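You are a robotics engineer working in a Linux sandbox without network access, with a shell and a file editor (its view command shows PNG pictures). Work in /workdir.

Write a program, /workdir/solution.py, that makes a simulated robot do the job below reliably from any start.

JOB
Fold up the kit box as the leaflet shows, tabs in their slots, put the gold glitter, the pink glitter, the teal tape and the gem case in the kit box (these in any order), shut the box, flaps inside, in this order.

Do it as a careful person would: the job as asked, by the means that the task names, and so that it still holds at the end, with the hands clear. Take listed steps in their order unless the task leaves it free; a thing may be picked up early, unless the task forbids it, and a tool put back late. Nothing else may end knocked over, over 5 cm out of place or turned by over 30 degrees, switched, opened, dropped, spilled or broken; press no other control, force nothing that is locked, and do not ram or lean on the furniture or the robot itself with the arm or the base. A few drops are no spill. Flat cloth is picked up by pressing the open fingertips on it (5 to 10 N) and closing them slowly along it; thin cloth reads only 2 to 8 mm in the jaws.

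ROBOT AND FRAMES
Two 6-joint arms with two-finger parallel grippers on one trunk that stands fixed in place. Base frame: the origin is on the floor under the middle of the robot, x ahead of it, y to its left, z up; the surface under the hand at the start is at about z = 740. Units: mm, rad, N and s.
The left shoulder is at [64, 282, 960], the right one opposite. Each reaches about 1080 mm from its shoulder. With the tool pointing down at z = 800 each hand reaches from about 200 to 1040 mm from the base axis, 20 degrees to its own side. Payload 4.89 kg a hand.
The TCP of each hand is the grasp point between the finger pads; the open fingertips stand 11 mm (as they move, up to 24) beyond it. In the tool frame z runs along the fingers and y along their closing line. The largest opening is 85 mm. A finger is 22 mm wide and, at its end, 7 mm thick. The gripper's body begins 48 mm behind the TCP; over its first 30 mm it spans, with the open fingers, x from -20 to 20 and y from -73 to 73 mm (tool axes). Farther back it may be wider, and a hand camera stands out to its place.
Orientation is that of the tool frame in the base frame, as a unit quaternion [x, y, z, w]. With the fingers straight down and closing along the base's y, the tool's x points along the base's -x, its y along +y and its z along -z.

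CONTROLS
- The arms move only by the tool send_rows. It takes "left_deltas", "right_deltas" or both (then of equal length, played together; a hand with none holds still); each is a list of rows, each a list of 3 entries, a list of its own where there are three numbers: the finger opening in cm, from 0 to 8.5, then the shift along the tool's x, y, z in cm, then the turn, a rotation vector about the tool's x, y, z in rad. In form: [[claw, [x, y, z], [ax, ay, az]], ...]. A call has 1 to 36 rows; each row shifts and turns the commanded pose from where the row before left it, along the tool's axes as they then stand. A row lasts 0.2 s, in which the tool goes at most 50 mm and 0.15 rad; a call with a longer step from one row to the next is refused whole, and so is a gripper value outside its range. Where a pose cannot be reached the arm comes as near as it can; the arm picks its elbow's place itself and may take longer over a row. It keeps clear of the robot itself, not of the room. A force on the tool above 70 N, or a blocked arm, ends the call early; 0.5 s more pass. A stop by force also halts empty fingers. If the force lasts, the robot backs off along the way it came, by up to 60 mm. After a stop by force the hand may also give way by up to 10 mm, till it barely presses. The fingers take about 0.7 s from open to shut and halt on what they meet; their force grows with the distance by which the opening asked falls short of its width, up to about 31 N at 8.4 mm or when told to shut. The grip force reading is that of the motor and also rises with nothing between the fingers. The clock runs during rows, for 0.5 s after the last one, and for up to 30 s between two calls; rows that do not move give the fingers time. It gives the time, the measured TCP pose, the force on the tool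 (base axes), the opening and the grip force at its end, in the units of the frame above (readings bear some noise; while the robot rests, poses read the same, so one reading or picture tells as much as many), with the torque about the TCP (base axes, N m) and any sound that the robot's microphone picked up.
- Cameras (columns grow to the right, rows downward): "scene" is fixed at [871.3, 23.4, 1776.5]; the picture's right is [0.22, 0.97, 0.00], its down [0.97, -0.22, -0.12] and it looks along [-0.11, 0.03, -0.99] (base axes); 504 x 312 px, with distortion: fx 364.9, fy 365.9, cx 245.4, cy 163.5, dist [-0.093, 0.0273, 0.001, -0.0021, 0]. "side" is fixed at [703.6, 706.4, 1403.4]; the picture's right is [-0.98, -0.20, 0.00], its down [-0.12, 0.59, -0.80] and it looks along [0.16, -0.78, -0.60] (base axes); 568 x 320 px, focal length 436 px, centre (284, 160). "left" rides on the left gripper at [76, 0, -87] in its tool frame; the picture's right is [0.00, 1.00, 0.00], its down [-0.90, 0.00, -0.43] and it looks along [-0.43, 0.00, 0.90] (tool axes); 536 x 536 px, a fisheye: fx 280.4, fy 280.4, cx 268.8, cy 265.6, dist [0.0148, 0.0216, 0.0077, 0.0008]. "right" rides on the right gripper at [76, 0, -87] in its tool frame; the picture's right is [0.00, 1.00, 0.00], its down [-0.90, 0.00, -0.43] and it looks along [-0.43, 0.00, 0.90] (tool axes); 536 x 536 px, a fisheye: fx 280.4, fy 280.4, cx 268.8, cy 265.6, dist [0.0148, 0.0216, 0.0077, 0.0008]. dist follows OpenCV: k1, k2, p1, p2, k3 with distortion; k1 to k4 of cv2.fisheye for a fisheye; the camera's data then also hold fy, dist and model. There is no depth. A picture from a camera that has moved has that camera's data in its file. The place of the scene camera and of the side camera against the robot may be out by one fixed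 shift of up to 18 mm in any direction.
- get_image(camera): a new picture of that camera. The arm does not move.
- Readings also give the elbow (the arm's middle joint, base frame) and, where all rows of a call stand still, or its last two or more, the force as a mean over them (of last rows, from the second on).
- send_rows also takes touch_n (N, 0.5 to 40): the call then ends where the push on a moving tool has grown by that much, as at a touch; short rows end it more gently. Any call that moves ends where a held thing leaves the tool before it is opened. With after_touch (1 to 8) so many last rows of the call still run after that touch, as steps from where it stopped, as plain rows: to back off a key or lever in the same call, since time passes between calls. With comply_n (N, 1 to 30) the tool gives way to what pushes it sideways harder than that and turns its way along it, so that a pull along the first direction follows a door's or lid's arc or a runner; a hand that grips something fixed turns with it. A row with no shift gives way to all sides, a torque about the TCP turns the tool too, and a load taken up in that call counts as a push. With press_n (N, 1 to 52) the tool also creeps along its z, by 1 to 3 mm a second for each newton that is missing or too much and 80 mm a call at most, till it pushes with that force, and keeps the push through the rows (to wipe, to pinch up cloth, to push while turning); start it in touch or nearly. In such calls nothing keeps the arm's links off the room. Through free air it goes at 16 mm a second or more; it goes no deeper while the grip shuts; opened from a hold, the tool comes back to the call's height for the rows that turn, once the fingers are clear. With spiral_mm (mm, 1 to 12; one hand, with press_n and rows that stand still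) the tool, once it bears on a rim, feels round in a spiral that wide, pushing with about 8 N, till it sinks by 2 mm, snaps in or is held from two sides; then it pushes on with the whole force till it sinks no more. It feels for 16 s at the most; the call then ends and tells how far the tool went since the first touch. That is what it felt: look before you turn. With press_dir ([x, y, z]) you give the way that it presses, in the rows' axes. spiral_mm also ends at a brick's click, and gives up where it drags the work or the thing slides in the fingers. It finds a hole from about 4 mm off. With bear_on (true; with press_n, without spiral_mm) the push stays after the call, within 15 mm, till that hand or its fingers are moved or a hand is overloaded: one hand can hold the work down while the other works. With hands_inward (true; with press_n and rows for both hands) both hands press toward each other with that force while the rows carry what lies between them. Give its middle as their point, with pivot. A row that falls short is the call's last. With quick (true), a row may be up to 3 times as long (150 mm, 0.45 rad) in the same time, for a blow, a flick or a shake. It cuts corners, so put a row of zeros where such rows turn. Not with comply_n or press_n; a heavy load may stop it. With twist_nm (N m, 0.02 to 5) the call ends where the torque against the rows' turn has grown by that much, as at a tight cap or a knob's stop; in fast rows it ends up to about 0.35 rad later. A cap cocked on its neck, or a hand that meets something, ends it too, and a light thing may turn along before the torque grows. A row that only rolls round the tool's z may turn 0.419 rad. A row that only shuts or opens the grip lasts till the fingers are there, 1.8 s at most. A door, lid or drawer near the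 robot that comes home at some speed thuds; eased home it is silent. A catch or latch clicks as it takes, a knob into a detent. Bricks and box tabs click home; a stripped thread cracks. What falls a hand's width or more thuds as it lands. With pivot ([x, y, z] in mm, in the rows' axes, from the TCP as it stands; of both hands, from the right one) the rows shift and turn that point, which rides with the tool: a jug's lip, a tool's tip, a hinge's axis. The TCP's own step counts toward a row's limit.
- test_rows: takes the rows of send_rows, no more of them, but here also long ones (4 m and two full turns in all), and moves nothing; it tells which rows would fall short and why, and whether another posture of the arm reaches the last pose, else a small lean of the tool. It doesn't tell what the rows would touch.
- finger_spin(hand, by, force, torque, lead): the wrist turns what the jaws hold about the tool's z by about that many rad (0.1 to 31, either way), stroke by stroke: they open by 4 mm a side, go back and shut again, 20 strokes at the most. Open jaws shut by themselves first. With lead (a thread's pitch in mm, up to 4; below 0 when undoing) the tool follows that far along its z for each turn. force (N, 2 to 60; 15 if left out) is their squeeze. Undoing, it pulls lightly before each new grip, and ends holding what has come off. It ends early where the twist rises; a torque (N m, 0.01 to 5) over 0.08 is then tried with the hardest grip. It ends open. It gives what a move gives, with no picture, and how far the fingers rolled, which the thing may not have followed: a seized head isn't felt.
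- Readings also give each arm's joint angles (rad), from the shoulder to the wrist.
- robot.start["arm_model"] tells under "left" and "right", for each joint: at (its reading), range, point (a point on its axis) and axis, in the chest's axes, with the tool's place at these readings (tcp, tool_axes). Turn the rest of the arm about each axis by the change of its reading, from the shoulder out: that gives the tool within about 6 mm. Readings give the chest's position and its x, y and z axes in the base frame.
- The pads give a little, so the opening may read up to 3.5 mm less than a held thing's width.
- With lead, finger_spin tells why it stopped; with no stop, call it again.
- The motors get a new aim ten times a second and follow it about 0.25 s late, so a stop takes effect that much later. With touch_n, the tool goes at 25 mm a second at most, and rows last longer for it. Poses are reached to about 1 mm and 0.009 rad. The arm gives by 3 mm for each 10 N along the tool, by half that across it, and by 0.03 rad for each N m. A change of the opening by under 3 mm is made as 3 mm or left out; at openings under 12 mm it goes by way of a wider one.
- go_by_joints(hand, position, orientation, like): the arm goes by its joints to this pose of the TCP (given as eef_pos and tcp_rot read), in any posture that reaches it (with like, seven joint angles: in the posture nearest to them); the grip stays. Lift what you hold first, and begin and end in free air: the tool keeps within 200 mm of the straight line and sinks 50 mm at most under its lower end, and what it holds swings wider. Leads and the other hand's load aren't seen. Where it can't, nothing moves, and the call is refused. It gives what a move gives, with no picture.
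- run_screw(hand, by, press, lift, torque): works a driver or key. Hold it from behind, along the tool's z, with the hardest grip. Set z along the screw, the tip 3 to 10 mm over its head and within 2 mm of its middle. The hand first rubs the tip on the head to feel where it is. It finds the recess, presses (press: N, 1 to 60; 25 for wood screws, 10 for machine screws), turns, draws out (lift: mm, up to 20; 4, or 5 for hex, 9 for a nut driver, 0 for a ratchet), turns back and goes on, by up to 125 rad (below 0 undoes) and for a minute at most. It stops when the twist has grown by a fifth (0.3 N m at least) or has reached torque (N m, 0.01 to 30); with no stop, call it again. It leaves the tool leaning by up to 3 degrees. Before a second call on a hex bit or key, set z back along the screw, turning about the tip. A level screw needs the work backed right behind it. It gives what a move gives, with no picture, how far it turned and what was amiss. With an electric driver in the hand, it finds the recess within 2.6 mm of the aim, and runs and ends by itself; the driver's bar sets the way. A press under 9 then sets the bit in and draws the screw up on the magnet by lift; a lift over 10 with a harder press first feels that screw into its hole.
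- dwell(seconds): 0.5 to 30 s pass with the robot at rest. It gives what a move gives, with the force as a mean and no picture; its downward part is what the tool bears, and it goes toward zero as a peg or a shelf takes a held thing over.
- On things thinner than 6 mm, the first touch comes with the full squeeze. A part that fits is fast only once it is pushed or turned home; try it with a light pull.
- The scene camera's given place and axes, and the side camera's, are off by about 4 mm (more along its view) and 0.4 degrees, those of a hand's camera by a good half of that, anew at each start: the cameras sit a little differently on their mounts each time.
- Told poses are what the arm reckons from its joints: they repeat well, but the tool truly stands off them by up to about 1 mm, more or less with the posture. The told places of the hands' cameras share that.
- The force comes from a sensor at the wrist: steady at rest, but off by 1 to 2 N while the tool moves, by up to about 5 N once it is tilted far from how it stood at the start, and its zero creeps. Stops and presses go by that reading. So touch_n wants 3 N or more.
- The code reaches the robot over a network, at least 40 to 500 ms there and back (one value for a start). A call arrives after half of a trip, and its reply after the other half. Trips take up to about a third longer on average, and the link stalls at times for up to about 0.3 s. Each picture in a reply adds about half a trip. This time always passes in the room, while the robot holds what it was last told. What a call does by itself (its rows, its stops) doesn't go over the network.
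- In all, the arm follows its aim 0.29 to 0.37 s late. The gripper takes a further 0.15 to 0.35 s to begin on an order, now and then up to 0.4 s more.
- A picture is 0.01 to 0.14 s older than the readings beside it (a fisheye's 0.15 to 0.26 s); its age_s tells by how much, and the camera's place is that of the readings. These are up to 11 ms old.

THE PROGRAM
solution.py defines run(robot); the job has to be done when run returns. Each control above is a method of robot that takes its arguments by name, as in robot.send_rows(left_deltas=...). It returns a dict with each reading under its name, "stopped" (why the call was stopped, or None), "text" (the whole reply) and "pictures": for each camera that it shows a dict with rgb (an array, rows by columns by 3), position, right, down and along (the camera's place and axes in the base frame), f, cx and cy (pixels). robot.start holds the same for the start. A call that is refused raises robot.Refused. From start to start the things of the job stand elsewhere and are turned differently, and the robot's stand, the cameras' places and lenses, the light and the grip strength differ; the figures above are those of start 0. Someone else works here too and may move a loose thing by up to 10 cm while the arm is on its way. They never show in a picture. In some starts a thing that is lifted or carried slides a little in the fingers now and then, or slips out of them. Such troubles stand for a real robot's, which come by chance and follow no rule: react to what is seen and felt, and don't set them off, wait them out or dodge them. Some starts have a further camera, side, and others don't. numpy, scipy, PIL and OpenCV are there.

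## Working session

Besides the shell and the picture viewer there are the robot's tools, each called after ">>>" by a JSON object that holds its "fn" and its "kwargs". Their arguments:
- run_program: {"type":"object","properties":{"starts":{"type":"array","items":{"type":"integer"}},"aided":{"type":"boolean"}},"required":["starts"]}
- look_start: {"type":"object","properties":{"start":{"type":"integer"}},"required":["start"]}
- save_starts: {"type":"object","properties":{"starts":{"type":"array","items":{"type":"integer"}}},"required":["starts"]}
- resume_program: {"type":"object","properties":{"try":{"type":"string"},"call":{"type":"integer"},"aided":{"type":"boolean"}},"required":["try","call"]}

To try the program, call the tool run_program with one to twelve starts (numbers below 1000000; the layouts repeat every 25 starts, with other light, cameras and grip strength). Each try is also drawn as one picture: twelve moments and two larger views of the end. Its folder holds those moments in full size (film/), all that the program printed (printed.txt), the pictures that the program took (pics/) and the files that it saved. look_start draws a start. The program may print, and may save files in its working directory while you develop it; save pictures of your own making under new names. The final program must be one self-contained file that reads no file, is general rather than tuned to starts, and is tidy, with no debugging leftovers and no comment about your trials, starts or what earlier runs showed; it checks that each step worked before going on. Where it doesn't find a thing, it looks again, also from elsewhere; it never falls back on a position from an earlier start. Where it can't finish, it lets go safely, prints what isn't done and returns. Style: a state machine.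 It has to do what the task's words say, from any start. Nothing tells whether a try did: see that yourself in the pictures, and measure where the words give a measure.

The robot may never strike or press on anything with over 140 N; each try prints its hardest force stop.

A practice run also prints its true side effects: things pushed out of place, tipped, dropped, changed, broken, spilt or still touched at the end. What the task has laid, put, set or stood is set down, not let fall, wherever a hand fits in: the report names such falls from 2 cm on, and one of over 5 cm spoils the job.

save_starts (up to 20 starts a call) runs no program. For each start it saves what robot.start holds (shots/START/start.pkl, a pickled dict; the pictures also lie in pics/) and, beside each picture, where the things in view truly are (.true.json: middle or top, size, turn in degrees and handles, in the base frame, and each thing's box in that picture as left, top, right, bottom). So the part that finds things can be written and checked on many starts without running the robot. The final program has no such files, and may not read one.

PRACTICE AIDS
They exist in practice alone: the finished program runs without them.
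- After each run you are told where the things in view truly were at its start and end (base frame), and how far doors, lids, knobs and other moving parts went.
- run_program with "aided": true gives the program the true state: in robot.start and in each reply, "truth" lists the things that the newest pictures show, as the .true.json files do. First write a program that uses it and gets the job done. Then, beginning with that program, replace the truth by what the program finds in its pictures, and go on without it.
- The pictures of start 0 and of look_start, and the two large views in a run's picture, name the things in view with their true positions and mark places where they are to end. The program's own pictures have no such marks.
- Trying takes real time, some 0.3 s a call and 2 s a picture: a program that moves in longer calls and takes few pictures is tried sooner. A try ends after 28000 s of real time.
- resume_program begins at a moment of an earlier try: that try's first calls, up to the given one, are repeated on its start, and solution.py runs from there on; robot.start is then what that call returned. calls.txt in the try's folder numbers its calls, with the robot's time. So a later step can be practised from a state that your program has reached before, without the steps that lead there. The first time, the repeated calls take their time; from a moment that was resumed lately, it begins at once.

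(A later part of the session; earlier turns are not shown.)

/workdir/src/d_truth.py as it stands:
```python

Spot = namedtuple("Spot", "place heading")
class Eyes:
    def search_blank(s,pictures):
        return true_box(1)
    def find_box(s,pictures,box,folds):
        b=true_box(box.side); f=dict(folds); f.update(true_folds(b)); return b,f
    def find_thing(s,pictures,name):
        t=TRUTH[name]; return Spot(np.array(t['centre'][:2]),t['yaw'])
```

```bash
cd /workdir; ls; ls src dev; wc -l src/*.py; cat src/a_base.py src/b_arms.py
```

```text
__pycache__
dev
pics
runs
shots
solution.py
src
start0
v
dev:
all.sh
cam.py
data.py
e1.py
e2.py
e3.py
e4.py
e5.py
e6.py
e7.py
e_job_old.py
ed.py
faults
last.sh
layouts.py
lg.sh
lib0.py
lib1.py
mk.sh
p2.py
p3.py
show.py
sum.sh
t_blank.py
t_box.py
t_col.py
t_col2.py
t_item.py
v_items.py

src:
a_base.py
b_arms.py
c_model.py
d_eyes.py
d_truth.py
e_job.py
mk.py
z_debug.py
z_eyes.py
   90 src/a_base.py
  158 src/b_arms.py
  129 src/c_model.py
  280 src/d_eyes.py
    9 src/d_truth.py
  649 src/e_job.py
   17 src/mk.py
  104 src/z_debug.py
    1 src/z_eyes.py
 1437 total
"""Fold the kit box, put the four craft things in it and shut it.

Lengths are in mm, angles in degrees, forces in N. Work on the box is written in the box's own
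frame: the origin is on the table under the middle of its floor, y points to the lid, z up, and x
to the side that is farther from the robot. The hand at the front wall's end is `front`, the hand
at the lid's end is `rear`.
"""
import re
from collections import Counter, namedtuple

import cv2
import numpy as np
from scipy.spatial.transform import Rotation

EX, EY, EZ = np.eye(3)
TABLE = 740.0
HANDS = {"left": 1, "right": -1}
FINGER = 11.0  # half of a finger's width

Pose = namedtuple("Pose", "position rotation width")


class Trouble(Exception):
    """A step did not go as it should."""


def sin(degrees):
    return np.sin(np.radians(degrees))


def cos(degrees):
    return np.cos(np.radians(degrees))


def unit(vector):
    return np.asarray(vector, float) / np.linalg.norm(vector)


def wrap(degrees):
    return (degrees + 180) % 360 - 180


def other_hand(hand):
    return "left" if hand == "right" else "right"


def tip_length(width):
    """How far the fingertips stand beyond the TCP at this opening."""
    return np.sqrt(57.5 ** 2 - (37 - (85.4 - min(width, 85)) / 2) ** 2) - 33


class Frame:
    """A frame on the table. Its y has the given heading; side -1 mirrors its x."""

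    def __init__(self, x, y, heading, side=1):
        self.x, self.y, self.heading, self.side = x, y, heading, side
        self.origin = np.array([x, y, TABLE])
        self.axes = np.array([[side * sin(heading), cos(heading), 0],
                              [-side * cos(heading), sin(heading), 0],
                              [0, 0, 1]])

    def to_base(self, points):
        return self.origin + np.asarray(points, float) @ self.axes.T

    def from_base(self, points):
        return (np.asarray(points, float) - self.origin) @ self.axes

    def moved(self, dx=0.0, dy=0.0, turn=0.0):
        """The frame shifted along its own axes and turned about its origin."""
        x, y, _ = self.to_base([dx, dy, 0])
        return Frame(x, y, self.heading + turn, self.side)

    def steps_to(self, goal):
        """Frames on the straight way to the goal, the goal included."""
        turn = wrap(goal.heading - self.heading)
        parts = np.linspace(0, 1, int(abs(turn) / 6) + 2)[1:]
        return [Frame(self.x + k * (goal.x - self.x), self.y + k * (goal.y - self.y),
                      self.heading + k * turn, self.side) for k in parts]

    def tool(self, tip, camera=-EX, lean=0.0, toward=None, width=0.0):
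        """The pose with the middle of the fingertips at `tip` and the hand's camera on the side
        `camera`. The hand leans from the upright to the side `toward`, by default the camera's."""
        z = self.axes @ (-sin(lean) * (camera if toward is None else toward) - cos(lean) * EZ)
        x = self.axes @ camera
        x = unit(x - z * (x @ z))
        rotation = Rotation.from_matrix(np.column_stack([x, np.cross(z, x), z]))
        return Pose(self.to_base(tip) - z * tip_length(width), rotation, width)


BASE = Frame(0, 0, 90)


# ---------------------------------------------------------------------------------------- the arms

class Arms:
    """Moves the hands through poses and keeps their last readings."""

    MAX_STRETCH = 805

    def __init__(self, robot):
        self.robot = robot
        self.reading = robot.start
        self.clicks = 0
        self.aim = {}
        for hand in HANDS:
            self.aim[hand] = self.measured(hand, min(85.0, self.opening(hand)))

    def opening(self, hand):
        return self.reading[hand + "_width"]

    def force(self, hand):
        return np.array(self.reading[hand + "_contact_force"])

    def measured(self, hand, width=None):
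        return Pose(np.array(self.reading[hand + "_eef_pos"]),
                    Rotation.from_quat(self.reading[hand + "_tcp_rot"]),
                    self.aim[hand].width if width is None else width)

    def tip(self, hand):
        pose = self.measured(hand)
        return pose.position + pose.rotation.apply(EZ) * tip_length(self.opening(hand))

    @staticmethod
    def stretch(hand, pose):
        """The distance that upper arm and forearm have to span for this pose."""
        along = pose.rotation.apply(EZ)
        wrist = pose.position - 242 * along - [60, 420 * HANDS[hand], 960]
        offset = np.arcsin(min(1.0, 134 / np.hypot(wrist[0], wrist[1])))
        bearing = np.arctan2(wrist[1], wrist[0]) + HANDS[hand] * offset
        ahead = np.array([np.cos(bearing), np.sin(bearing), 0])
        wrist = wrist - 100 * unit(np.cross(along, np.cross(EZ, ahead)))
        return np.hypot(wrist @ ahead, wrist[2])

    def nearest(self, hand, poses):
        """The first of these poses that the hand reaches."""
        for pose in poses:
            if self.stretch(hand, pose) <= self.MAX_STRETCH:
                return pose
        raise Trouble("the place is out of reach")

    def note(self, reading):
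        self.reading = reading
        self.clicks += sum(line.count("click") for line in reading["text"].splitlines()
                           if line.startswith("heard"))

    def send(self, rows, **options):
        """Plays the rows; returns why they stopped early, or an empty string."""
        deltas = {hand + "_deltas": hand_rows for hand, hand_rows in rows.items()}
        self.note(self.robot.send_rows(**deltas, **options))
        if any("out of reach" in key for key in self.reading):
            return "out of reach"
        return self.reading["stopped"] or ""

    def plan(self, paths, speed, turn_rate):
        """Rows for all hands, in step with each other, and the waypoint that each row leads to."""
        rows, leads_to = {hand: [] for hand in paths}, []
        now = {hand: self.aim[hand] for hand in paths}
        for index in range(max(map(len, paths.values()))):
            goal = {hand: path[min(index, len(path) - 1)] for hand, path in paths.items()}
            shift = {hand: goal[hand].position - now[hand].position for hand in paths}
            turn = {hand: (now[hand].rotation.inv() * goal[hand].rotation).as_rotvec()
                    for hand in paths}
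            seconds = max(max(np.linalg.norm(shift[hand]) / speed,
                              np.linalg.norm(turn[hand]) / turn_rate) for hand in paths)
            count = int(seconds / 0.2) + 1
            for hand in paths:
                for k in range(count):
                    axes = now[hand].rotation * Rotation.from_rotvec(turn[hand] * k / count)
                    rows[hand].append([goal[hand].width / 10,
                                       (axes.inv().apply(shift[hand]) / count / 10).tolist(),
                                       (turn[hand] / count).tolist()])
            leads_to += [index] * count
            now = goal
        return rows, leads_to

    def move(self, paths, speed=200, rest=1, carrying=False, **options):
        """Moves each hand through its list of poses. Returns whether a touch ended the move."""
        rows, leads_to = self.plan(paths, speed, 0.65)
        for hand, path in paths.items():
            rows[hand] += [[path[-1].width / 10, [0, 0, 0], [0, 0, 0]]] * rest
        for first in range(0, len(leads_to) + rest, 36):
            stop = self.send({hand: rows[hand][first:first + 36] for hand in paths}, **options)
            if not stop:
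                continue
            number = re.search(r"row (\d+)", stop)
            row = min(first + (int(number.group(1)) - 1 if number else 0), len(leads_to) - 1)
            for hand in paths:
                self.aim[hand] = self.measured(hand, rows[hand][row][0] * 10)
            if "as much as was asked" in stop:
                return True
            if carrying or "left the tool" not in stop:
                raise Trouble(stop)
            # Card that slides off an open finger reads as a loss of grip: go on.
            remainder = {hand: path[min(leads_to[row], len(path) - 1):]
                         for hand, path in paths.items()}
            return self.move(remainder, speed, rest, **options)
        for hand, path in paths.items():
            self.aim[hand] = path[-1]
        return False

    def lower(self, paths):
        """A slow move that should touch nothing."""
        if self.move(paths, touch_n=6):
            raise Trouble("something is in the way of the fingers")

    def shifted(self, hand, offset):
        return self.aim[hand]._replace(position=self.aim[hand].position + offset)

    def grip(self, width, hand):
        self.move({hand: [self.aim[hand]._replace(width=width)]}, rest=3)

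    def pinch(self, hand, least, most, what):
        """Shuts the fingers on something whose thickness lies between these two."""
        for _ in range(4):
            self.grip(0, hand)
            if self.opening(hand) < most:
                break
        if not least < self.opening(hand) < most:
            raise Trouble(what + " is not between the fingers")

    def press(self, force, hand):
        """Presses straight down and goes on pressing."""
        down = self.aim[hand].rotation.inv().apply(-EZ).tolist()
        self.move({hand: [self.aim[hand]]}, rest=4, press_n=force, press_dir=down, bear_on=True)
        self.aim[hand] = self.measured(hand)

    def rise(self, height, hand, along_tool=False):
        """Takes a hand up, till its tips are this high over the table."""
        way = self.aim[hand].rotation.apply(EZ) if along_tool else EZ
        for _ in range(2):
            missing = TABLE + height - self.tip(hand)[2]
            if missing > 4:
                self.move({hand: [self.shifted(hand, way / way[2] * missing)]})
                self.settle(hand)

    def settle(self, *hands):
        """Takes over the measured pose of free hands where it has parted from the aim."""
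        for hand in hands:
            pose, aim = self.measured(hand), self.aim[hand]
            if (np.linalg.norm(pose.position - aim.position) > 1
                    or (pose.rotation.inv() * aim.rotation).magnitude() > 0.012):
                self.aim[hand] = pose

    def wait(self, seconds):
        self.note(self.robot.dwell(seconds=seconds))

    def picture(self, camera):
        return self.robot.get_image(camera=camera)["pictures"][camera]
```

```bash
cd /workdir; cat src/c_model.py; cat src/mk.py; cat src/z_debug.py
```

```text
# ------------------------------------------------------------------------- the box and the things

Panel = namedtuple("Panel", "parent hinge outward outline")
NEAR, FAR = -1, 1


def both_halves(*corners):
    return list(corners) + [(-x, y) for x, y in reversed(corners)]


def blank_panels():
    """The panels as they lie in the flat blank, parents first."""
    panels = {
        "floor": Panel(None, (0, 0), EY, both_halves((86.5, -66.5), (86.5, 66.5))),
        "front wall": Panel("floor", (0, -66.5), -EY, both_halves((87.5, -116.5), (87.5, -66.5))),
        "wall top": Panel("front wall", (0, -116.5), -EY, both_halves((84, -123.4), (84, -116.5))),
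        "inner wall": Panel("wall top", (0, -123.4), -EY, both_halves(
            (31, -170.5), (31, -173.5), (65, -173.5), (65, -170.5), (81, -170.5), (84, -123.4))),
        "back wall": Panel("floor", (0, 66.5), EY, both_halves((87.5, 66.5), (87.5, 116.6))),
        "lid": Panel("back wall", (0, 116.6), EY, both_halves((83, 116.6), (83, 239.6))),
        "flap": Panel("lid", (0, 239.6), EY, both_halves((78, 239.6), (66, 282))),
    }
    pairs = {
        "side": (None, (86.5, 0), EX, [(86.5, -63.2), (136.5, -63.2), (136.5, 63.4), (86.5, 63.4)]),
        "front ear": ("side", (0, -63.2), -EY,
                      [(89.5, -122), (126, -122), (136, -102), (136, -63.2), (89.5, -63.2)]),
        "back ear": ("side", (0, 63.4), EY,
                     [(89.5, 63.4), (136, 63.4), (136, 100), (126, 119), (89.5, 119)]),
        "wing": ("lid", (82, 0), EX, [(82, 122), (93, 123.5), (100, 128), (110, 140), (120, 157),
                                      (125.5, 170), (125.5, 217), (82, 233)]),
    }
    for kind, (parent, hinge, outward, outline) in pairs.items():
        for end in (NEAR, FAR):
            panels[paired(kind, end)] = Panel(
                paired(parent, end) if parent == "side" else parent or "floor",
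                (end * hinge[0], hinge[1]), outward * [end, 1, 1],
                [(end * x, y) for x, y in outline])
    return panels


def paired(kind, end):
    return ("near " if end == NEAR else "far ") + kind


PANELS = blank_panels()
LOCKED_BY_TABS = ["front wall", "wall top", "inner wall"] + [
    paired(kind, end) for kind in ("side", "front ear") for end in (NEAR, FAR)]
SLOTS = [[(end * x, y, 3.1) for x, y in ((29, -61.5), (66, -61.5), (66, -57), (29, -57))]
         for end in (NEAR, FAR)]

Face = namedtuple("Face", "corners normal white")


def panel_faces(name):
    """The faces of a panel of the flat blank: both sides, and its edges, white where creased."""
    outline = np.array(PANELS[name].outline, float)
    creases = [panel for key, panel in PANELS.items()
               if panel.parent and name in (key, panel.parent)]
    faces = [Face([(*corner, z) for corner in outline], up * EZ, True) for z, up in ((0, -1), (3, 1))]
    sense = np.sign(cv2.contourArea(outline.astype(np.float32), oriented=True))
    for a, b in zip(outline, np.roll(outline, -1, 0)):
        creased = any(abs(((a + b) / 2 - crease.hinge) @ crease.outward[:2]) < 1.2
                      for crease in creases)
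        faces.append(Face([(*a, 0), (*b, 0), (*b, 3), (*a, 3)],
                          sense * unit([b[1] - a[1], a[0] - b[0], 0]), creased))
    if name == "floor":
        faces += [Face(slot, EZ, False) for slot in SLOTS]
    return faces


class Shape:
    """The faces of the card for given fold angles, in the box's frame."""

    FACES = {name: panel_faces(name) for name in PANELS}
    CORNERS = {name: np.vstack([face.corners for face in faces]) for name, faces in FACES.items()}
    NORMALS = {name: np.array([face.normal for face in faces]) for name, faces in FACES.items()}
    WHITE = [face.white for faces in FACES.values() for face in faces]
    SIZES = np.array([len(face.corners) for faces in FACES.values() for face in faces])
    FIRST = np.cumsum(SIZES) - SIZES

    def __init__(self, folds):
        placed = {None: (np.eye(3), np.zeros(3))}
        corners, normals = [], []
        for name, panel in PANELS.items():
            axis = np.cross(panel.outward, EZ)
            fold = Rotation.from_rotvec(axis * np.radians(folds[name])).as_matrix()
            hinge = np.array([*panel.hinge, 1.5])
            turn, shift = placed[panel.parent]
            turn, shift = placed[name] = turn @ fold, turn @ (hinge - fold @ hinge) + shift
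            corners.append(self.CORNERS[name] @ turn.T + shift)
            normals.append(self.NORMALS[name] @ turn.T)
        self.corners, self.normals = np.vstack(corners), np.vstack(normals)
        self.middles = np.add.reduceat(self.corners, self.FIRST) / self.SIZES[:, None]


def on_inner_wall(angles):
    """The (y, z) of the inner face of a fingertip that rests near the inner wall's edge, for these
    angles of the front wall, its top and the inner wall. At first the finger's back touches."""
    headings = np.cumsum(angles)
    thickness = 7 if headings[2] < 180 else 0
    lengths = np.array([50, 6.9, 37 + thickness])
    return (-66.5 - lengths @ cos(headings) - 1.5 * sin(headings[2]) - thickness,
            1.5 + lengths @ sin(headings) - 1.5 * cos(headings[2]))


# size: length, width and height; colour: least and most hue, least saturation; place: in the box
Thing = namedtuple("Thing", "size colour place")
THINGS = {
    "gold glitter": Thing((38, 38, 20), (-98, -55, 0.35), (0, -24)),
    "pink glitter": Thing((38, 38, 20), (-8, 64, 0.27), (0, 26)),
    "teal tape": Thing((42, 42, 18), (158, 212, 0.2), (50, 2)),
    "gem case": Thing((50, 34, 18), (62, 108, 0.2), (-50, 2)),
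}
BOARD = 8.0  # height of the board that the things stand on

Spot = namedtuple("Spot", "place heading support")


def thing_corners(thing, spot):
    """Points round the foot and the top of a thing, in the base frame."""
    length, width, height = thing.size
    if length == width:
        outline = [(length / 2 * cos(angle), width / 2 * sin(angle)) for angle in range(0, 360, 15)]
    else:
        outline = both_halves((width / 2, -length / 2), (width / 2, length / 2))
    return Frame(*spot.place, spot.heading).to_base(
        [(x, y, spot.support + z) for x, y in outline for z in (0, height)])
#!/usr/bin/env python3
# mk.py truth|eyes|final [run state [nth]] [stop=state]
import sys,json,subprocess,glob
a=[x for x in sys.argv[1:] if '=' not in x]; stop=[x[5:] for x in sys.argv if x.startswith('stop=')]
R=lambda f:open('/workdir/src/'+f).read()
s=R('a_base.py')+R('b_arms.py')+R('c_model.py')+R('d_truth.py' if a[0]=='truth' else 'd_eyes.py')+R('e_job.py')
if a[0]!='final':
    res=None
    if len(a)>1:
        d=glob.glob(f'/workdir/runs/{a[1]}*')[0]
        res=[x for x in map(json.loads,open(d+'/states.jsonl')) if x['state']==a[2]][int(a[3]) if len(a)>3 else 0]
        print('resume',d.split('/')[-1],'call',res['call']-2)
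        res['call']-=2
    s+=f"\nRESUME={res!r}\nSTOP_AT={(stop or [None])[0]!r}\n"+R('z_debug.py')
    for x in sys.argv:
        if x.startswith('fault='): s+=R('../dev/faults/'+x[6:]+'.py')
open('/workdir/solution.py','w').write(s); compile(s,'s','exec'); subprocess.call('date')

# ---- debug layer
import sys, json, traceback
DEBUG={}; TRUTH={}; JOB=[None]; CALL=[0]; FRESH={}
SH={'front wall':'FW','wall top':'WT','inner wall':'IW','back wall':'BW','lid':'LID','flap':'FL','side':'S','front ear':'FE','back ear':'BE','wing':'W'}
def short(n):
    return n[0]+SH[n.split(' ',1)[1]] if n.startswith(('near','far')) else SH.get(n,n)
def log(*a):
    with open('log.txt','a') as f: f.write(' '.join(str(x) for x in a)+'\n')
def true_box(side):
    b=TRUTH['kit box']; yaw=b['yaw']
    for n in('kit box front wall','kit box wall top','kit box inner wall','kit box back wall','kit box lid'):
        if n in TRUTH and FRESH[n]==FRESH['kit box'] and abs(b.get('tilt',0))<2:
            a=TRUTH[n]['axis']; y2=np.degrees(np.arctan2(a[1],a[0])); yaw+=((y2-yaw+90)%180-90)/2; break
    return Frame(b['centre'][0],b['centre'][1],yaw+90,side)
def true_folds(b):
    o={}
    for n,t in TRUTH.items():
        if 'now' in t and n.startswith('kit box'):
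            k=n[8:].replace('lid flap','flap').replace('lid wing','wing')
            k=k.replace('left','near' if b.side==1 else 'far').replace('right','far' if b.side==1 else 'near')
            o[k]=t['now']
    return o
class Spy:
    def __init__(s,r): s.r=r; s.start=r.start; s.Refused=r.Refused; s.take(r.start); s.last=r.start; s.seen={}
    def take(s,r):
        for t in r.get('truth',[]): TRUTH[t['name']]=t; FRESH[t['name']]=CALL[0]
    def get_image(s,**k):
        CALL[0]+=1; r=s.r.get_image(**k); s.take(r); j=JOB[0]
        with open('looks.jsonl','a') as f:
            f.write(json.dumps(dict(call=CALL[0],camera=k['camera'],where=s.where(),truth=TRUTH,fresh=FRESH,side=j.box.side if j.box else 0,folds={a:float(b) for a,b in j.folds.items()},prior=[float(v) for v in(j.box.x,j.box.y,j.box.heading)] if j.box else None,packed=list(j.packed)))+'\n')
        return r
    def where(s):
        fs=[f for f in traceback.extract_stack() if f.name not in('send','move','where','wait','note','send_rows','dwell','get_image','picture','run','_run','<listcomp>','<module>','traced')]
        fs=[f for f in fs if f.filename==fs[-1].filename]
        return '/'.join(f.name for f in fs[-2:])+f':{fs[-1].lineno}'
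    def send_rows(s,**k): return s.note(s.r.send_rows(**k),k)
    def dwell(s,**k): return s.note(s.r.dwell(**k),k)
    def note(s,r,k):
        CALL[0]+=1; s.take(r); j=JOB[0]; b=j.box or BASE; o=[]
        for h in HANDS:
            p=np.array(r[h+'_eef_pos']); w=r[h+'_width']; q=b.from_base(p+Rotation.from_quat(r[h+'_tcp_rot']).apply(EZ)*tip_length(w)); f=np.array(r[h+'_contact_force'])@b.axes
            if h+'_deltas' in k or np.linalg.norm(f)>5 or 'seconds' in k:
                o.append(f"{'F' if h==j.front else 'L' if h==j.rear else h[0]}({q[0]:.0f},{q[1]:.0f},{q[2]:.1f})"+(f"f({f[0]:.0f},{f[1]:.0f},{f[2]:.0f})" if np.linalg.norm(f)>2 else '')+(f"w{w:.1f}" if w>.5 else ''))
        if 'kit box' in TRUTH and j.box:
            t=true_box(b.side); c=b.from_base(t.origin); o.append(f"|{c[0]:.0f},{c[1]:.0f},{wrap(t.heading-b.heading):.0f}"+(f" t{TRUTH['kit box']['tilt']}" if TRUTH['kit box'].get('tilt') else ''))
            now={short(n):v for n,v in true_folds(b).items()}
            for n in THINGS:
                if n in TRUTH:
                    if np.linalg.norm(np.array(TRUTH[n]['centre'])-s.seen.get(n,0))>2.5:
                        if n in s.seen: o.append(n[:4]+str(np.round(t.from_base(TRUTH[n]['centre'])).astype(int).tolist()).replace(' ','')+f"t{TRUTH[n].get('tilt',0)}")
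                        s.seen[n]=np.array(TRUTH[n]['centre'])
            for n,v in now.items():
                if abs(v-s.seen.get(n,0))>2.5: o.append(f"{n}={v:.0f}"); s.seen[n]=v
        if r['stopped']: o.append('TOUCH' if 'as much as' in r['stopped'] else 'LOST' if 'left the tool' in r['stopped'] else 'STOP '+r['stopped'][:70])
        o+=[l for l in r['text'].split('\n') if not l.startswith(('left','right','chest','time','stopped','stops so'))]
        log(f"{CALL[0]} {s.where()}",*o); s.last=r
        return r
def snapshot(job,state):
    d={k:getattr(job,k) for k in('front','rear','work_x','roomy_x','folds')}
    F=lambda b:b and [b.x,b.y,b.heading,b.side]; e=job.eyes
    d.update(state=state,call=CALL[0],box=F(job.box),board=F(job.board),truth=TRUTH,packed=list(job.packed),eyes=[e.ahead,list(e.scene_shift),e.misses])
    with open('states.jsonl','a') as f: f.write(json.dumps(d,default=float)+'\n')
    log(f"== {state} after call {CALL[0]} t={job.arms.reading['time']:.0f}")
_init=Job.__init__
def init(s,robot):
    JOB[0]=s; _init(s,robot)
    if RESUME:
        d=RESUME; CALL[0]=d['call']
        for k in('front','rear','work_x','roomy_x','folds','packed'): setattr(s,k,d[k])
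        for k,v in d['truth'].items(): TRUTH.setdefault(k,v); FRESH.setdefault(k,-1)
        s.box=Frame(*d['box']); s.board=Frame(*d['board']); s.eyes.ahead,sh,s.eyes.misses=d['eyes']; s.eyes.scene_shift=np.array(sh)
        for h in HANDS: s.arms.aim[h]=s.arms.aim[h]._replace(width=0)
        s.survey=lambda:(s.look(),d['state'])[1]
Job.__init__=init
def traced(name):
    f=getattr(Job,name)
    def traced(s,*a,**k):
        if name not in('look','let_go'): snapshot(s,name)
        if name==STOP_AT: raise SystemExit
        old=dict(s.folds); dbt=list(s.doubtful); prior=s.box
        try: r=f(s,*a,**k)
        except Trouble as e: log('!! TROUBLE',name,e); raise
        if name=='look':
            b=s.box; o=[f"LOOK d({b.x-prior.x:.0f},{b.y-prior.y:.0f},{wrap(b.heading-prior.heading):.0f}) m{min(DEBUG['marks']):.2f}"]; tf={}
            if 'kit box' in TRUTH:
                t=true_box(b.side); tf=true_folds(b); o.append(f"err({b.x-t.x:.1f},{b.y-t.y:.1f},{wrap(b.heading-t.heading):.1f})")
            o+=[f"{short(n)}{v:.0f}"+(f"/{tf[n]:.0f}" if n in tf else '') for n,v in s.folds.items() if n in dbt or abs(v-tf.get(n,v))>9]
            log(*o,*sorted(n[:4] for n in s.packed))
        return r
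    setattr(Job,name,traced)
for _n in dir(Job):
    if _n in('survey','lay_blank','raise_back_wall','pack','shut_lid','tuck_flap','look','let_go') or (_n.startswith('fold_') and _n not in('fold_ear','fold_panel')): traced(_n)
_ft=Job.find_thing
def ft(s,picture,name,*a):
    r=_ft(s,picture,name,*a)
    log('THING',name[:4],f"m{DEBUG['mark']:.2f}",r and (np.round(r.place-TRUTH[name]['centre'][:2],1).tolist() if name in TRUTH else np.round(r.place).tolist()),r and (r.heading,r.support)); return r
Job.find_thing=ft
_run=run
def run(robot):
    try: _run(Spy(robot))
    except SystemExit: log('stopped as asked')
    except Exception: log(traceback.format_exc()[-900:])
    log('== end',JOB[0].arms.reading['time'])
```

```bash
cd /workdir; cat src/d_eyes.py
```

```text
# ---------------------------------------------------------------------------------------- the eyes

def project(picture, points):
    """Pixels of points in the base frame, and whether the picture shows them."""
    offset = points - np.array(picture["position"])
    x, y, z = (offset @ np.array(picture[axis]) for axis in ("right", "down", "along"))
    k = picture.get("dist", np.zeros(5))
    if picture.get("model") == "fisheye":
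        radius = np.hypot(x, y) + 1e-9
        angle = np.arctan2(radius, z)
        gain = angle * np.polyval([*k[::-1], 1], angle ** 2) / radius
        u, v = x * gain, y * gain
    else:
        u, v = x / np.maximum(z, 1), y / np.maximum(z, 1)
        r2 = u * u + v * v
        gain = 1 + r2 * (k[0] + r2 * (k[1] + r2 * k[4]))
        u, v = (u * gain + 2 * k[2] * u * v + k[3] * (r2 + 2 * u * u),
                v * gain + 2 * k[3] * u * v + k[2] * (r2 + 2 * v * v))
    column = picture["cx"] + picture["f"] * u
    row = picture["cy"] + picture.get("fy", picture["f"]) * v
    rows, columns = picture["rgb"].shape[:2]
    shown = ((z > 0.4 * np.hypot(x, y)) & (column > 1) & (column < columns - 2)
             & (row > 1) & (row < rows - 2))
    return column.astype(np.float32), row.astype(np.float32), shown


def disc(radius):
    return cv2.getStructuringElement(cv2.MORPH_ELLIPSE, (2 * max(1, round(radius)) + 1,) * 2)


def blur(image, sigma):
    return cv2.GaussianBlur(image.astype(np.float32), (0, 0), sigma)


def blobs(mask, radius):
    """The mask without its thin lines and specks."""
    return cv2.morphologyEx(mask.astype(np.uint8), cv2.MORPH_OPEN, disc(radius))


def centroid(outline):
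    moments = cv2.moments(outline)
    return np.array([moments["m10"], moments["m01"]]) / moments["m00"]


class View:
    """A picture redrawn on a level plane: columns run along the base's x, rows along its y."""

    def __init__(self, picture, middle, reach, height, scale):
        self.eye, self.along = np.array(picture["position"]), np.array(picture["along"])
        self.plane, self.scale, self.ahead = TABLE + height, scale, 0.0
        self.corner = np.asarray(middle[:2], float) - reach
        steps = np.arange(int(2 * reach * scale)) / scale
        x, y = np.meshgrid(self.corner[0] + steps, self.corner[1] + steps)
        self.column, self.row, self.seen = project(
            picture, np.stack([x, y, np.full_like(x, self.plane)], -1))
        self.rgb = self.redrawn(np.asarray(picture["rgb"], np.float32)) + 8

    def redrawn(self, image):
        return cv2.remap(image, self.column, self.row, cv2.INTER_LINEAR)

    def pixels(self, points):
        """`ahead` is how far the camera truly stands ahead of its given place."""
        rays = points - self.eye - self.ahead * self.along
        on_plane = rays[:, :2] * (self.eye[2] - self.plane) / np.maximum(-rays[:, 2:], 30)
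        return (self.eye[:2] + on_plane - self.corner) * self.scale


class CardView(View):
    """A view in which the white card stands out by being less yellow than what is round it."""

    def __init__(self, picture, middle, reach, scale):
        super().__init__(picture, middle, reach, 3, scale)
        rgb = np.asarray(picture["rgb"], np.float32) + 8
        light = rgb.max(2)
        other = blobs(light < 0.3 * np.percentile(light, 80), 5) | blobs(light > 2 * rgb.min(2), 4)
        if picture.get("model") == "fisheye":
            column, row = round(picture["cx"]), round(picture["cy"])
            other[row + 18:, column - 22:column + 22] = 1  # the hand's own shut fingers
        self.seen &= self.redrawn(cv2.dilate(other, disc(3))) == 0
        blue = blur(np.log(self.rgb[..., 2] / self.rgb[..., 0]), 0.7)
        light = self.rgb.max(2)
        line = light / cv2.morphologyEx(light, cv2.MORPH_CLOSE, disc(4 * scale))
        blue -= 0.17 * np.clip(3 - 4 * line, 0, 1)
        self.merit = np.zeros_like(blue)
        for sigma in 24 * scale, 7 * scale:
            around = blur(blue * self.seen, sigma) / (blur(self.seen, sigma) + 1e-4)
            blue = np.clip(blue, around - 0.12, around + 0.15)
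            self.merit += np.clip((blue - around) / 0.05, -1, 1) * self.seen / 2

    def draw(self, box, shape):
        """The white of the card as it would show; higher faces hide lower ones."""
        canvas = np.zeros(self.seen.shape, np.uint8)
        corners = np.round(self.pixels(box.to_base(shape.corners)) * 16).astype(np.int32)
        facing = ((box.from_base(self.eye) - shape.middles) * shape.normals).sum(1) > 0
        for i in np.argsort(shape.middles[:, 2]):
            if facing[i]:
                polygon = corners[shape.FIRST[i]:shape.FIRST[i] + shape.SIZES[i]]
                cv2.fillPoly(canvas, [polygon], int(shape.WHITE[i]), shift=4)
        return canvas

    def score(self, box, shape):
        return cv2.sumElems(cv2.copyTo(self.merit, self.draw(box, shape)))[0]

    def slide(self, box, shape, turns, reach):
        """The best pose among these turns and all shifts up to `reach`."""
        pad = round(reach * self.scale)
        merit = np.pad(self.merit, pad)
        best, best_score = box, -np.inf
        for turn in turns:
            drawn = self.draw(box.moved(turn=turn), shape).astype(np.float32)
            _, score, _, peak = cv2.minMaxLoc(cv2.matchTemplate(merit, drawn, cv2.TM_CCORR))
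            if score > best_score:
                dx, dy = (np.array(peak) - pad) / self.scale
                best, best_score = Frame(box.x + dx, box.y + dy, box.heading + turn, box.side), score
        return best

    def climb(self, box, shape):
        """Improves a pose by ever smaller steps."""
        ways = np.array([[1, 0, 0], [0, 1, 0], [0, 0, 0.4], [0.5, 0, 0.4]])
        best = self.score(box, shape)
        for step in 2, 1, 0.5:
            for _ in range(8):
                nearby = [box.moved(*(sign * step * way)) for sign in (1, -1) for way in ways]
                scores = [self.score(pose, shape) for pose in nearby]
                if max(scores) <= best:
                    break
                best, box = max(scores), nearby[int(np.argmax(scores))]
        return box

    def calibrate(self, box, shape):
        """Finds the camera's place along its view from the known size of the flat blank."""
        fits = []
        for self.ahead in np.arange(-12.0, 13, 1.5):
            pose = self.climb(box, shape)
            fits.append((self.score(pose, shape), self.ahead))
        self.ahead = np.mean([ahead for _, ahead in sorted(fits)[-3:]])

    def agreement(self, box, shape):
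        """How well the picture bears out the drawn outline: near 1 if it does, near 0 if not."""
        drawn = self.draw(box, shape)
        rim = (cv2.morphologyEx(drawn, cv2.MORPH_GRADIENT, disc(5 * self.scale)) > 0) & self.seen
        inside, outside = self.merit[rim & (drawn > 0)], self.merit[rim & (drawn == 0)]
        return (inside.mean() - outside.mean()) / 2 if min(inside.size, outside.size) > 200 else 0.0


class ColourView(View):
    """A view in which the things are told by hue and saturation, the table counting as grey."""

    def __init__(self, picture, middle, reach, scale):
        super().__init__(picture, middle, reach, 15, scale)
        rgb = np.asarray(picture["rgb"], np.float32).reshape(-1, 3) + 8
        light = rgb.max(1)
        plain = (light >= np.median(light)) & (light < 1.45 * rgb.min(1)) & (light < 255)
        grey = np.median(rgb[plain] / light[plain, None], 0) if plain.any() else 1
        red, green, blue = np.moveaxis(np.log(blur(self.rgb, 0.7) / grey), 2, 0)
        self.hue = np.degrees(np.arctan2(blue - green, red - green))
        self.saturation = np.hypot(blue - green, red - green)

    def patches(self, thing):
        """The convex outlines of the patches that have the thing's colour and about its size."""
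        least, most, saturation = thing.colour
        hued = self.seen & ((self.hue - least) % 360 < most - least)
        for factor in 1, 1.2, 1.45:
            mask = (hued & (self.saturation > factor * saturation)).astype(np.uint8)
            mask = cv2.morphologyEx(mask, cv2.MORPH_CLOSE, disc(2 * self.scale))
            for contour in cv2.findContours(mask, cv2.RETR_EXTERNAL, cv2.CHAIN_APPROX_SIMPLE)[0]:
                hull = cv2.convexHull(contour).astype(np.float32)
                if 300 < cv2.contourArea(contour) / self.scale ** 2 < 6000:
                    yield hull

    def fit(self, thing, patch, heading, support):
        """The spot at which the thing covers the patch, and how well it does, from 0 to 1."""
        spot = Spot(self.corner + centroid(patch) / self.scale, heading, support)
        for _ in range(3):
            outline = cv2.convexHull(self.pixels(thing_corners(thing, spot)).astype(np.float32))
            miss = (centroid(patch) - centroid(outline)) / self.scale
            spot = spot._replace(place=spot.place + miss)
        shared, _ = cv2.intersectConvexConvex(patch, outline)
        return shared / (cv2.contourArea(patch) + cv2.contourArea(outline) - shared), spot

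    def find(self, thing, support, least=0.6):
        """The spot where the thing shows best, or None."""
        headings = [0] if thing.size[0] == thing.size[1] else range(0, 180, 2)
        fits = [self.fit(thing, patch, heading, support)
                for patch in self.patches(thing) for heading in headings]
        mark, spot = max(fits, key=lambda fit: fit[0], default=(0, None))
        DEBUG['fits']=sorted((round(f[0],2) for f in fits if spot is None or np.linalg.norm(f[1].place-spot.place)>20),reverse=True)[:1]; DEBUG['mark']=mark
        return spot if mark > least else None


class Eyes:
    """Finds the box and the things in pictures, which come as a dict by camera."""

    def __init__(self):
        self.ahead = {}
        self.scene_shift = np.zeros(3)
        self.misses = [], []

    def align_scene(self, rough, box):
        """Takes the scene camera's shift from where it and the hands' cameras saw the blank."""
        shift = box.to_base([0, 50, 0]) - rough.to_base([0, 50, 0])
        if np.linalg.norm(shift) < 28:
            self.scene_shift = shift

    def corrected(self, camera, picture):
        if camera != "scene":
            return picture
        return {**picture, "position": np.array(picture["position"]) + self.scene_shift}

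    def without_bias(self, seen, felt, axis):
        """The hands' cameras miss the box by a steady few mm, learnt where it was also felt."""
        miss = felt.origin - seen.origin
        if axis is not None and np.linalg.norm(miss) < 8:
            self.misses[axis].append(miss[axis])
        dx, dy = (np.mean(misses) if misses else 0 for misses in self.misses)
        return Frame(seen.x + dx, seen.y + dy, seen.heading, seen.side)

    @staticmethod
    def find_thing(picture, name, middle, reach, support):
        return ColourView(picture, middle, reach, 1.5 if reach < 200 else 0.7).find(THINGS[name], support)

    @staticmethod
    def contents(pictures, box):
        """The names of the things that the pictures show in the open box."""
        views = [ColourView(picture, box.origin, 120, 1) for picture in pictures.values()]
        spots = [(name, view.find(thing, 3, 0.4)) for name, thing in THINGS.items() for view in views]
        return {name for name, spot in spots
                if spot and (np.abs(box.from_base([*spot.place, TABLE])) < [80, 60, 1]).all()}

    @staticmethod
    def search_box(picture, folds, side):
        """The likeliest pose of the box anywhere in front of the robot, or None."""
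        view, shape = CardView(picture, (780, 0), 640, 0.3), Shape(folds)
        box = view.climb(view.slide(Frame(780, 0, 0, side), shape, range(0, 360, 5), 450), shape)
        DEBUG['mark']=view.agreement(box, shape)
        return box if view.agreement(box, shape) > 0.2 else None

    @staticmethod
    def fit_folds(views, poses, folds, name, angles):
        """The best of these angles for a crease; the old one stays unless it is clearly beaten."""
        def merit(angle):
            shape = Shape({**folds, name: angle})
            return (sum(view.score(pose, shape) for view, pose in zip(views, poses))
                    - 1.5 * min(abs(angle - folds[name]), 25))

        folds[name] = max([folds[name], *angles], key=merit)

    def find_box(self, pictures, box, expected, doubtful):
        """The pose and the fold angles that fit the pictures, or None. The search starts from
        what is expected; the doubtful creases are tried at all angles."""
        middle = box.to_base([0, 50, 0])
        coarse, views = ([CardView(picture, middle, 330, scale) for picture in pictures.values()]
                         for scale in (0.4, 1))
        locked = LOCKED_BY_TABS if expected["wall top"] > 80 else ()
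        calibrating = not self.ahead and not any(expected.values())
        for turns, reach in (range(-4, 5, 2), 15), (range(-45, 46, 3), 130):
            folds = dict(expected)
            poses = [view.slide(box, Shape(folds), turns, reach) for view in coarse]
            for camera, view, pose in zip(pictures, views, poses):
                view.ahead = self.ahead.get(camera, 0.0)
                if calibrating:
                    view.calibrate(pose, Shape(folds))
            for _ in range(2):
                poses = [view.climb(pose, Shape(folds)) for view, pose in zip(views, poses)]
                for name in doubtful:
                    self.fit_folds(views, poses, folds, name, range(-24, 127, 6))
                for name in PANELS:
                    if folds[name] and name not in locked:
                        self.fit_folds(views, poses, folds, name, folds[name] + np.arange(-6, 7, 2))
            shape = Shape(folds)
            poses = [view.climb(pose, shape) for view, pose in zip(views, poses)]
            marks = [view.agreement(pose, shape) for view, pose in zip(views, poses)]
            DEBUG.update(poses=poses, marks=marks, views=views, folds=folds)
            x, y, heading = np.array([(pose.x, pose.y, pose.heading) for pose in poses]).T
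            if min(marks) > 0.3 and np.hypot(np.ptp(x), np.ptp(y)) < 14 and np.ptp(heading) < 4:
                self.ahead = {camera: view.ahead for camera, view in zip(pictures, views)}
                return Frame(x.mean(), y.mean(), heading.mean(), box.side), folds
        return None
```

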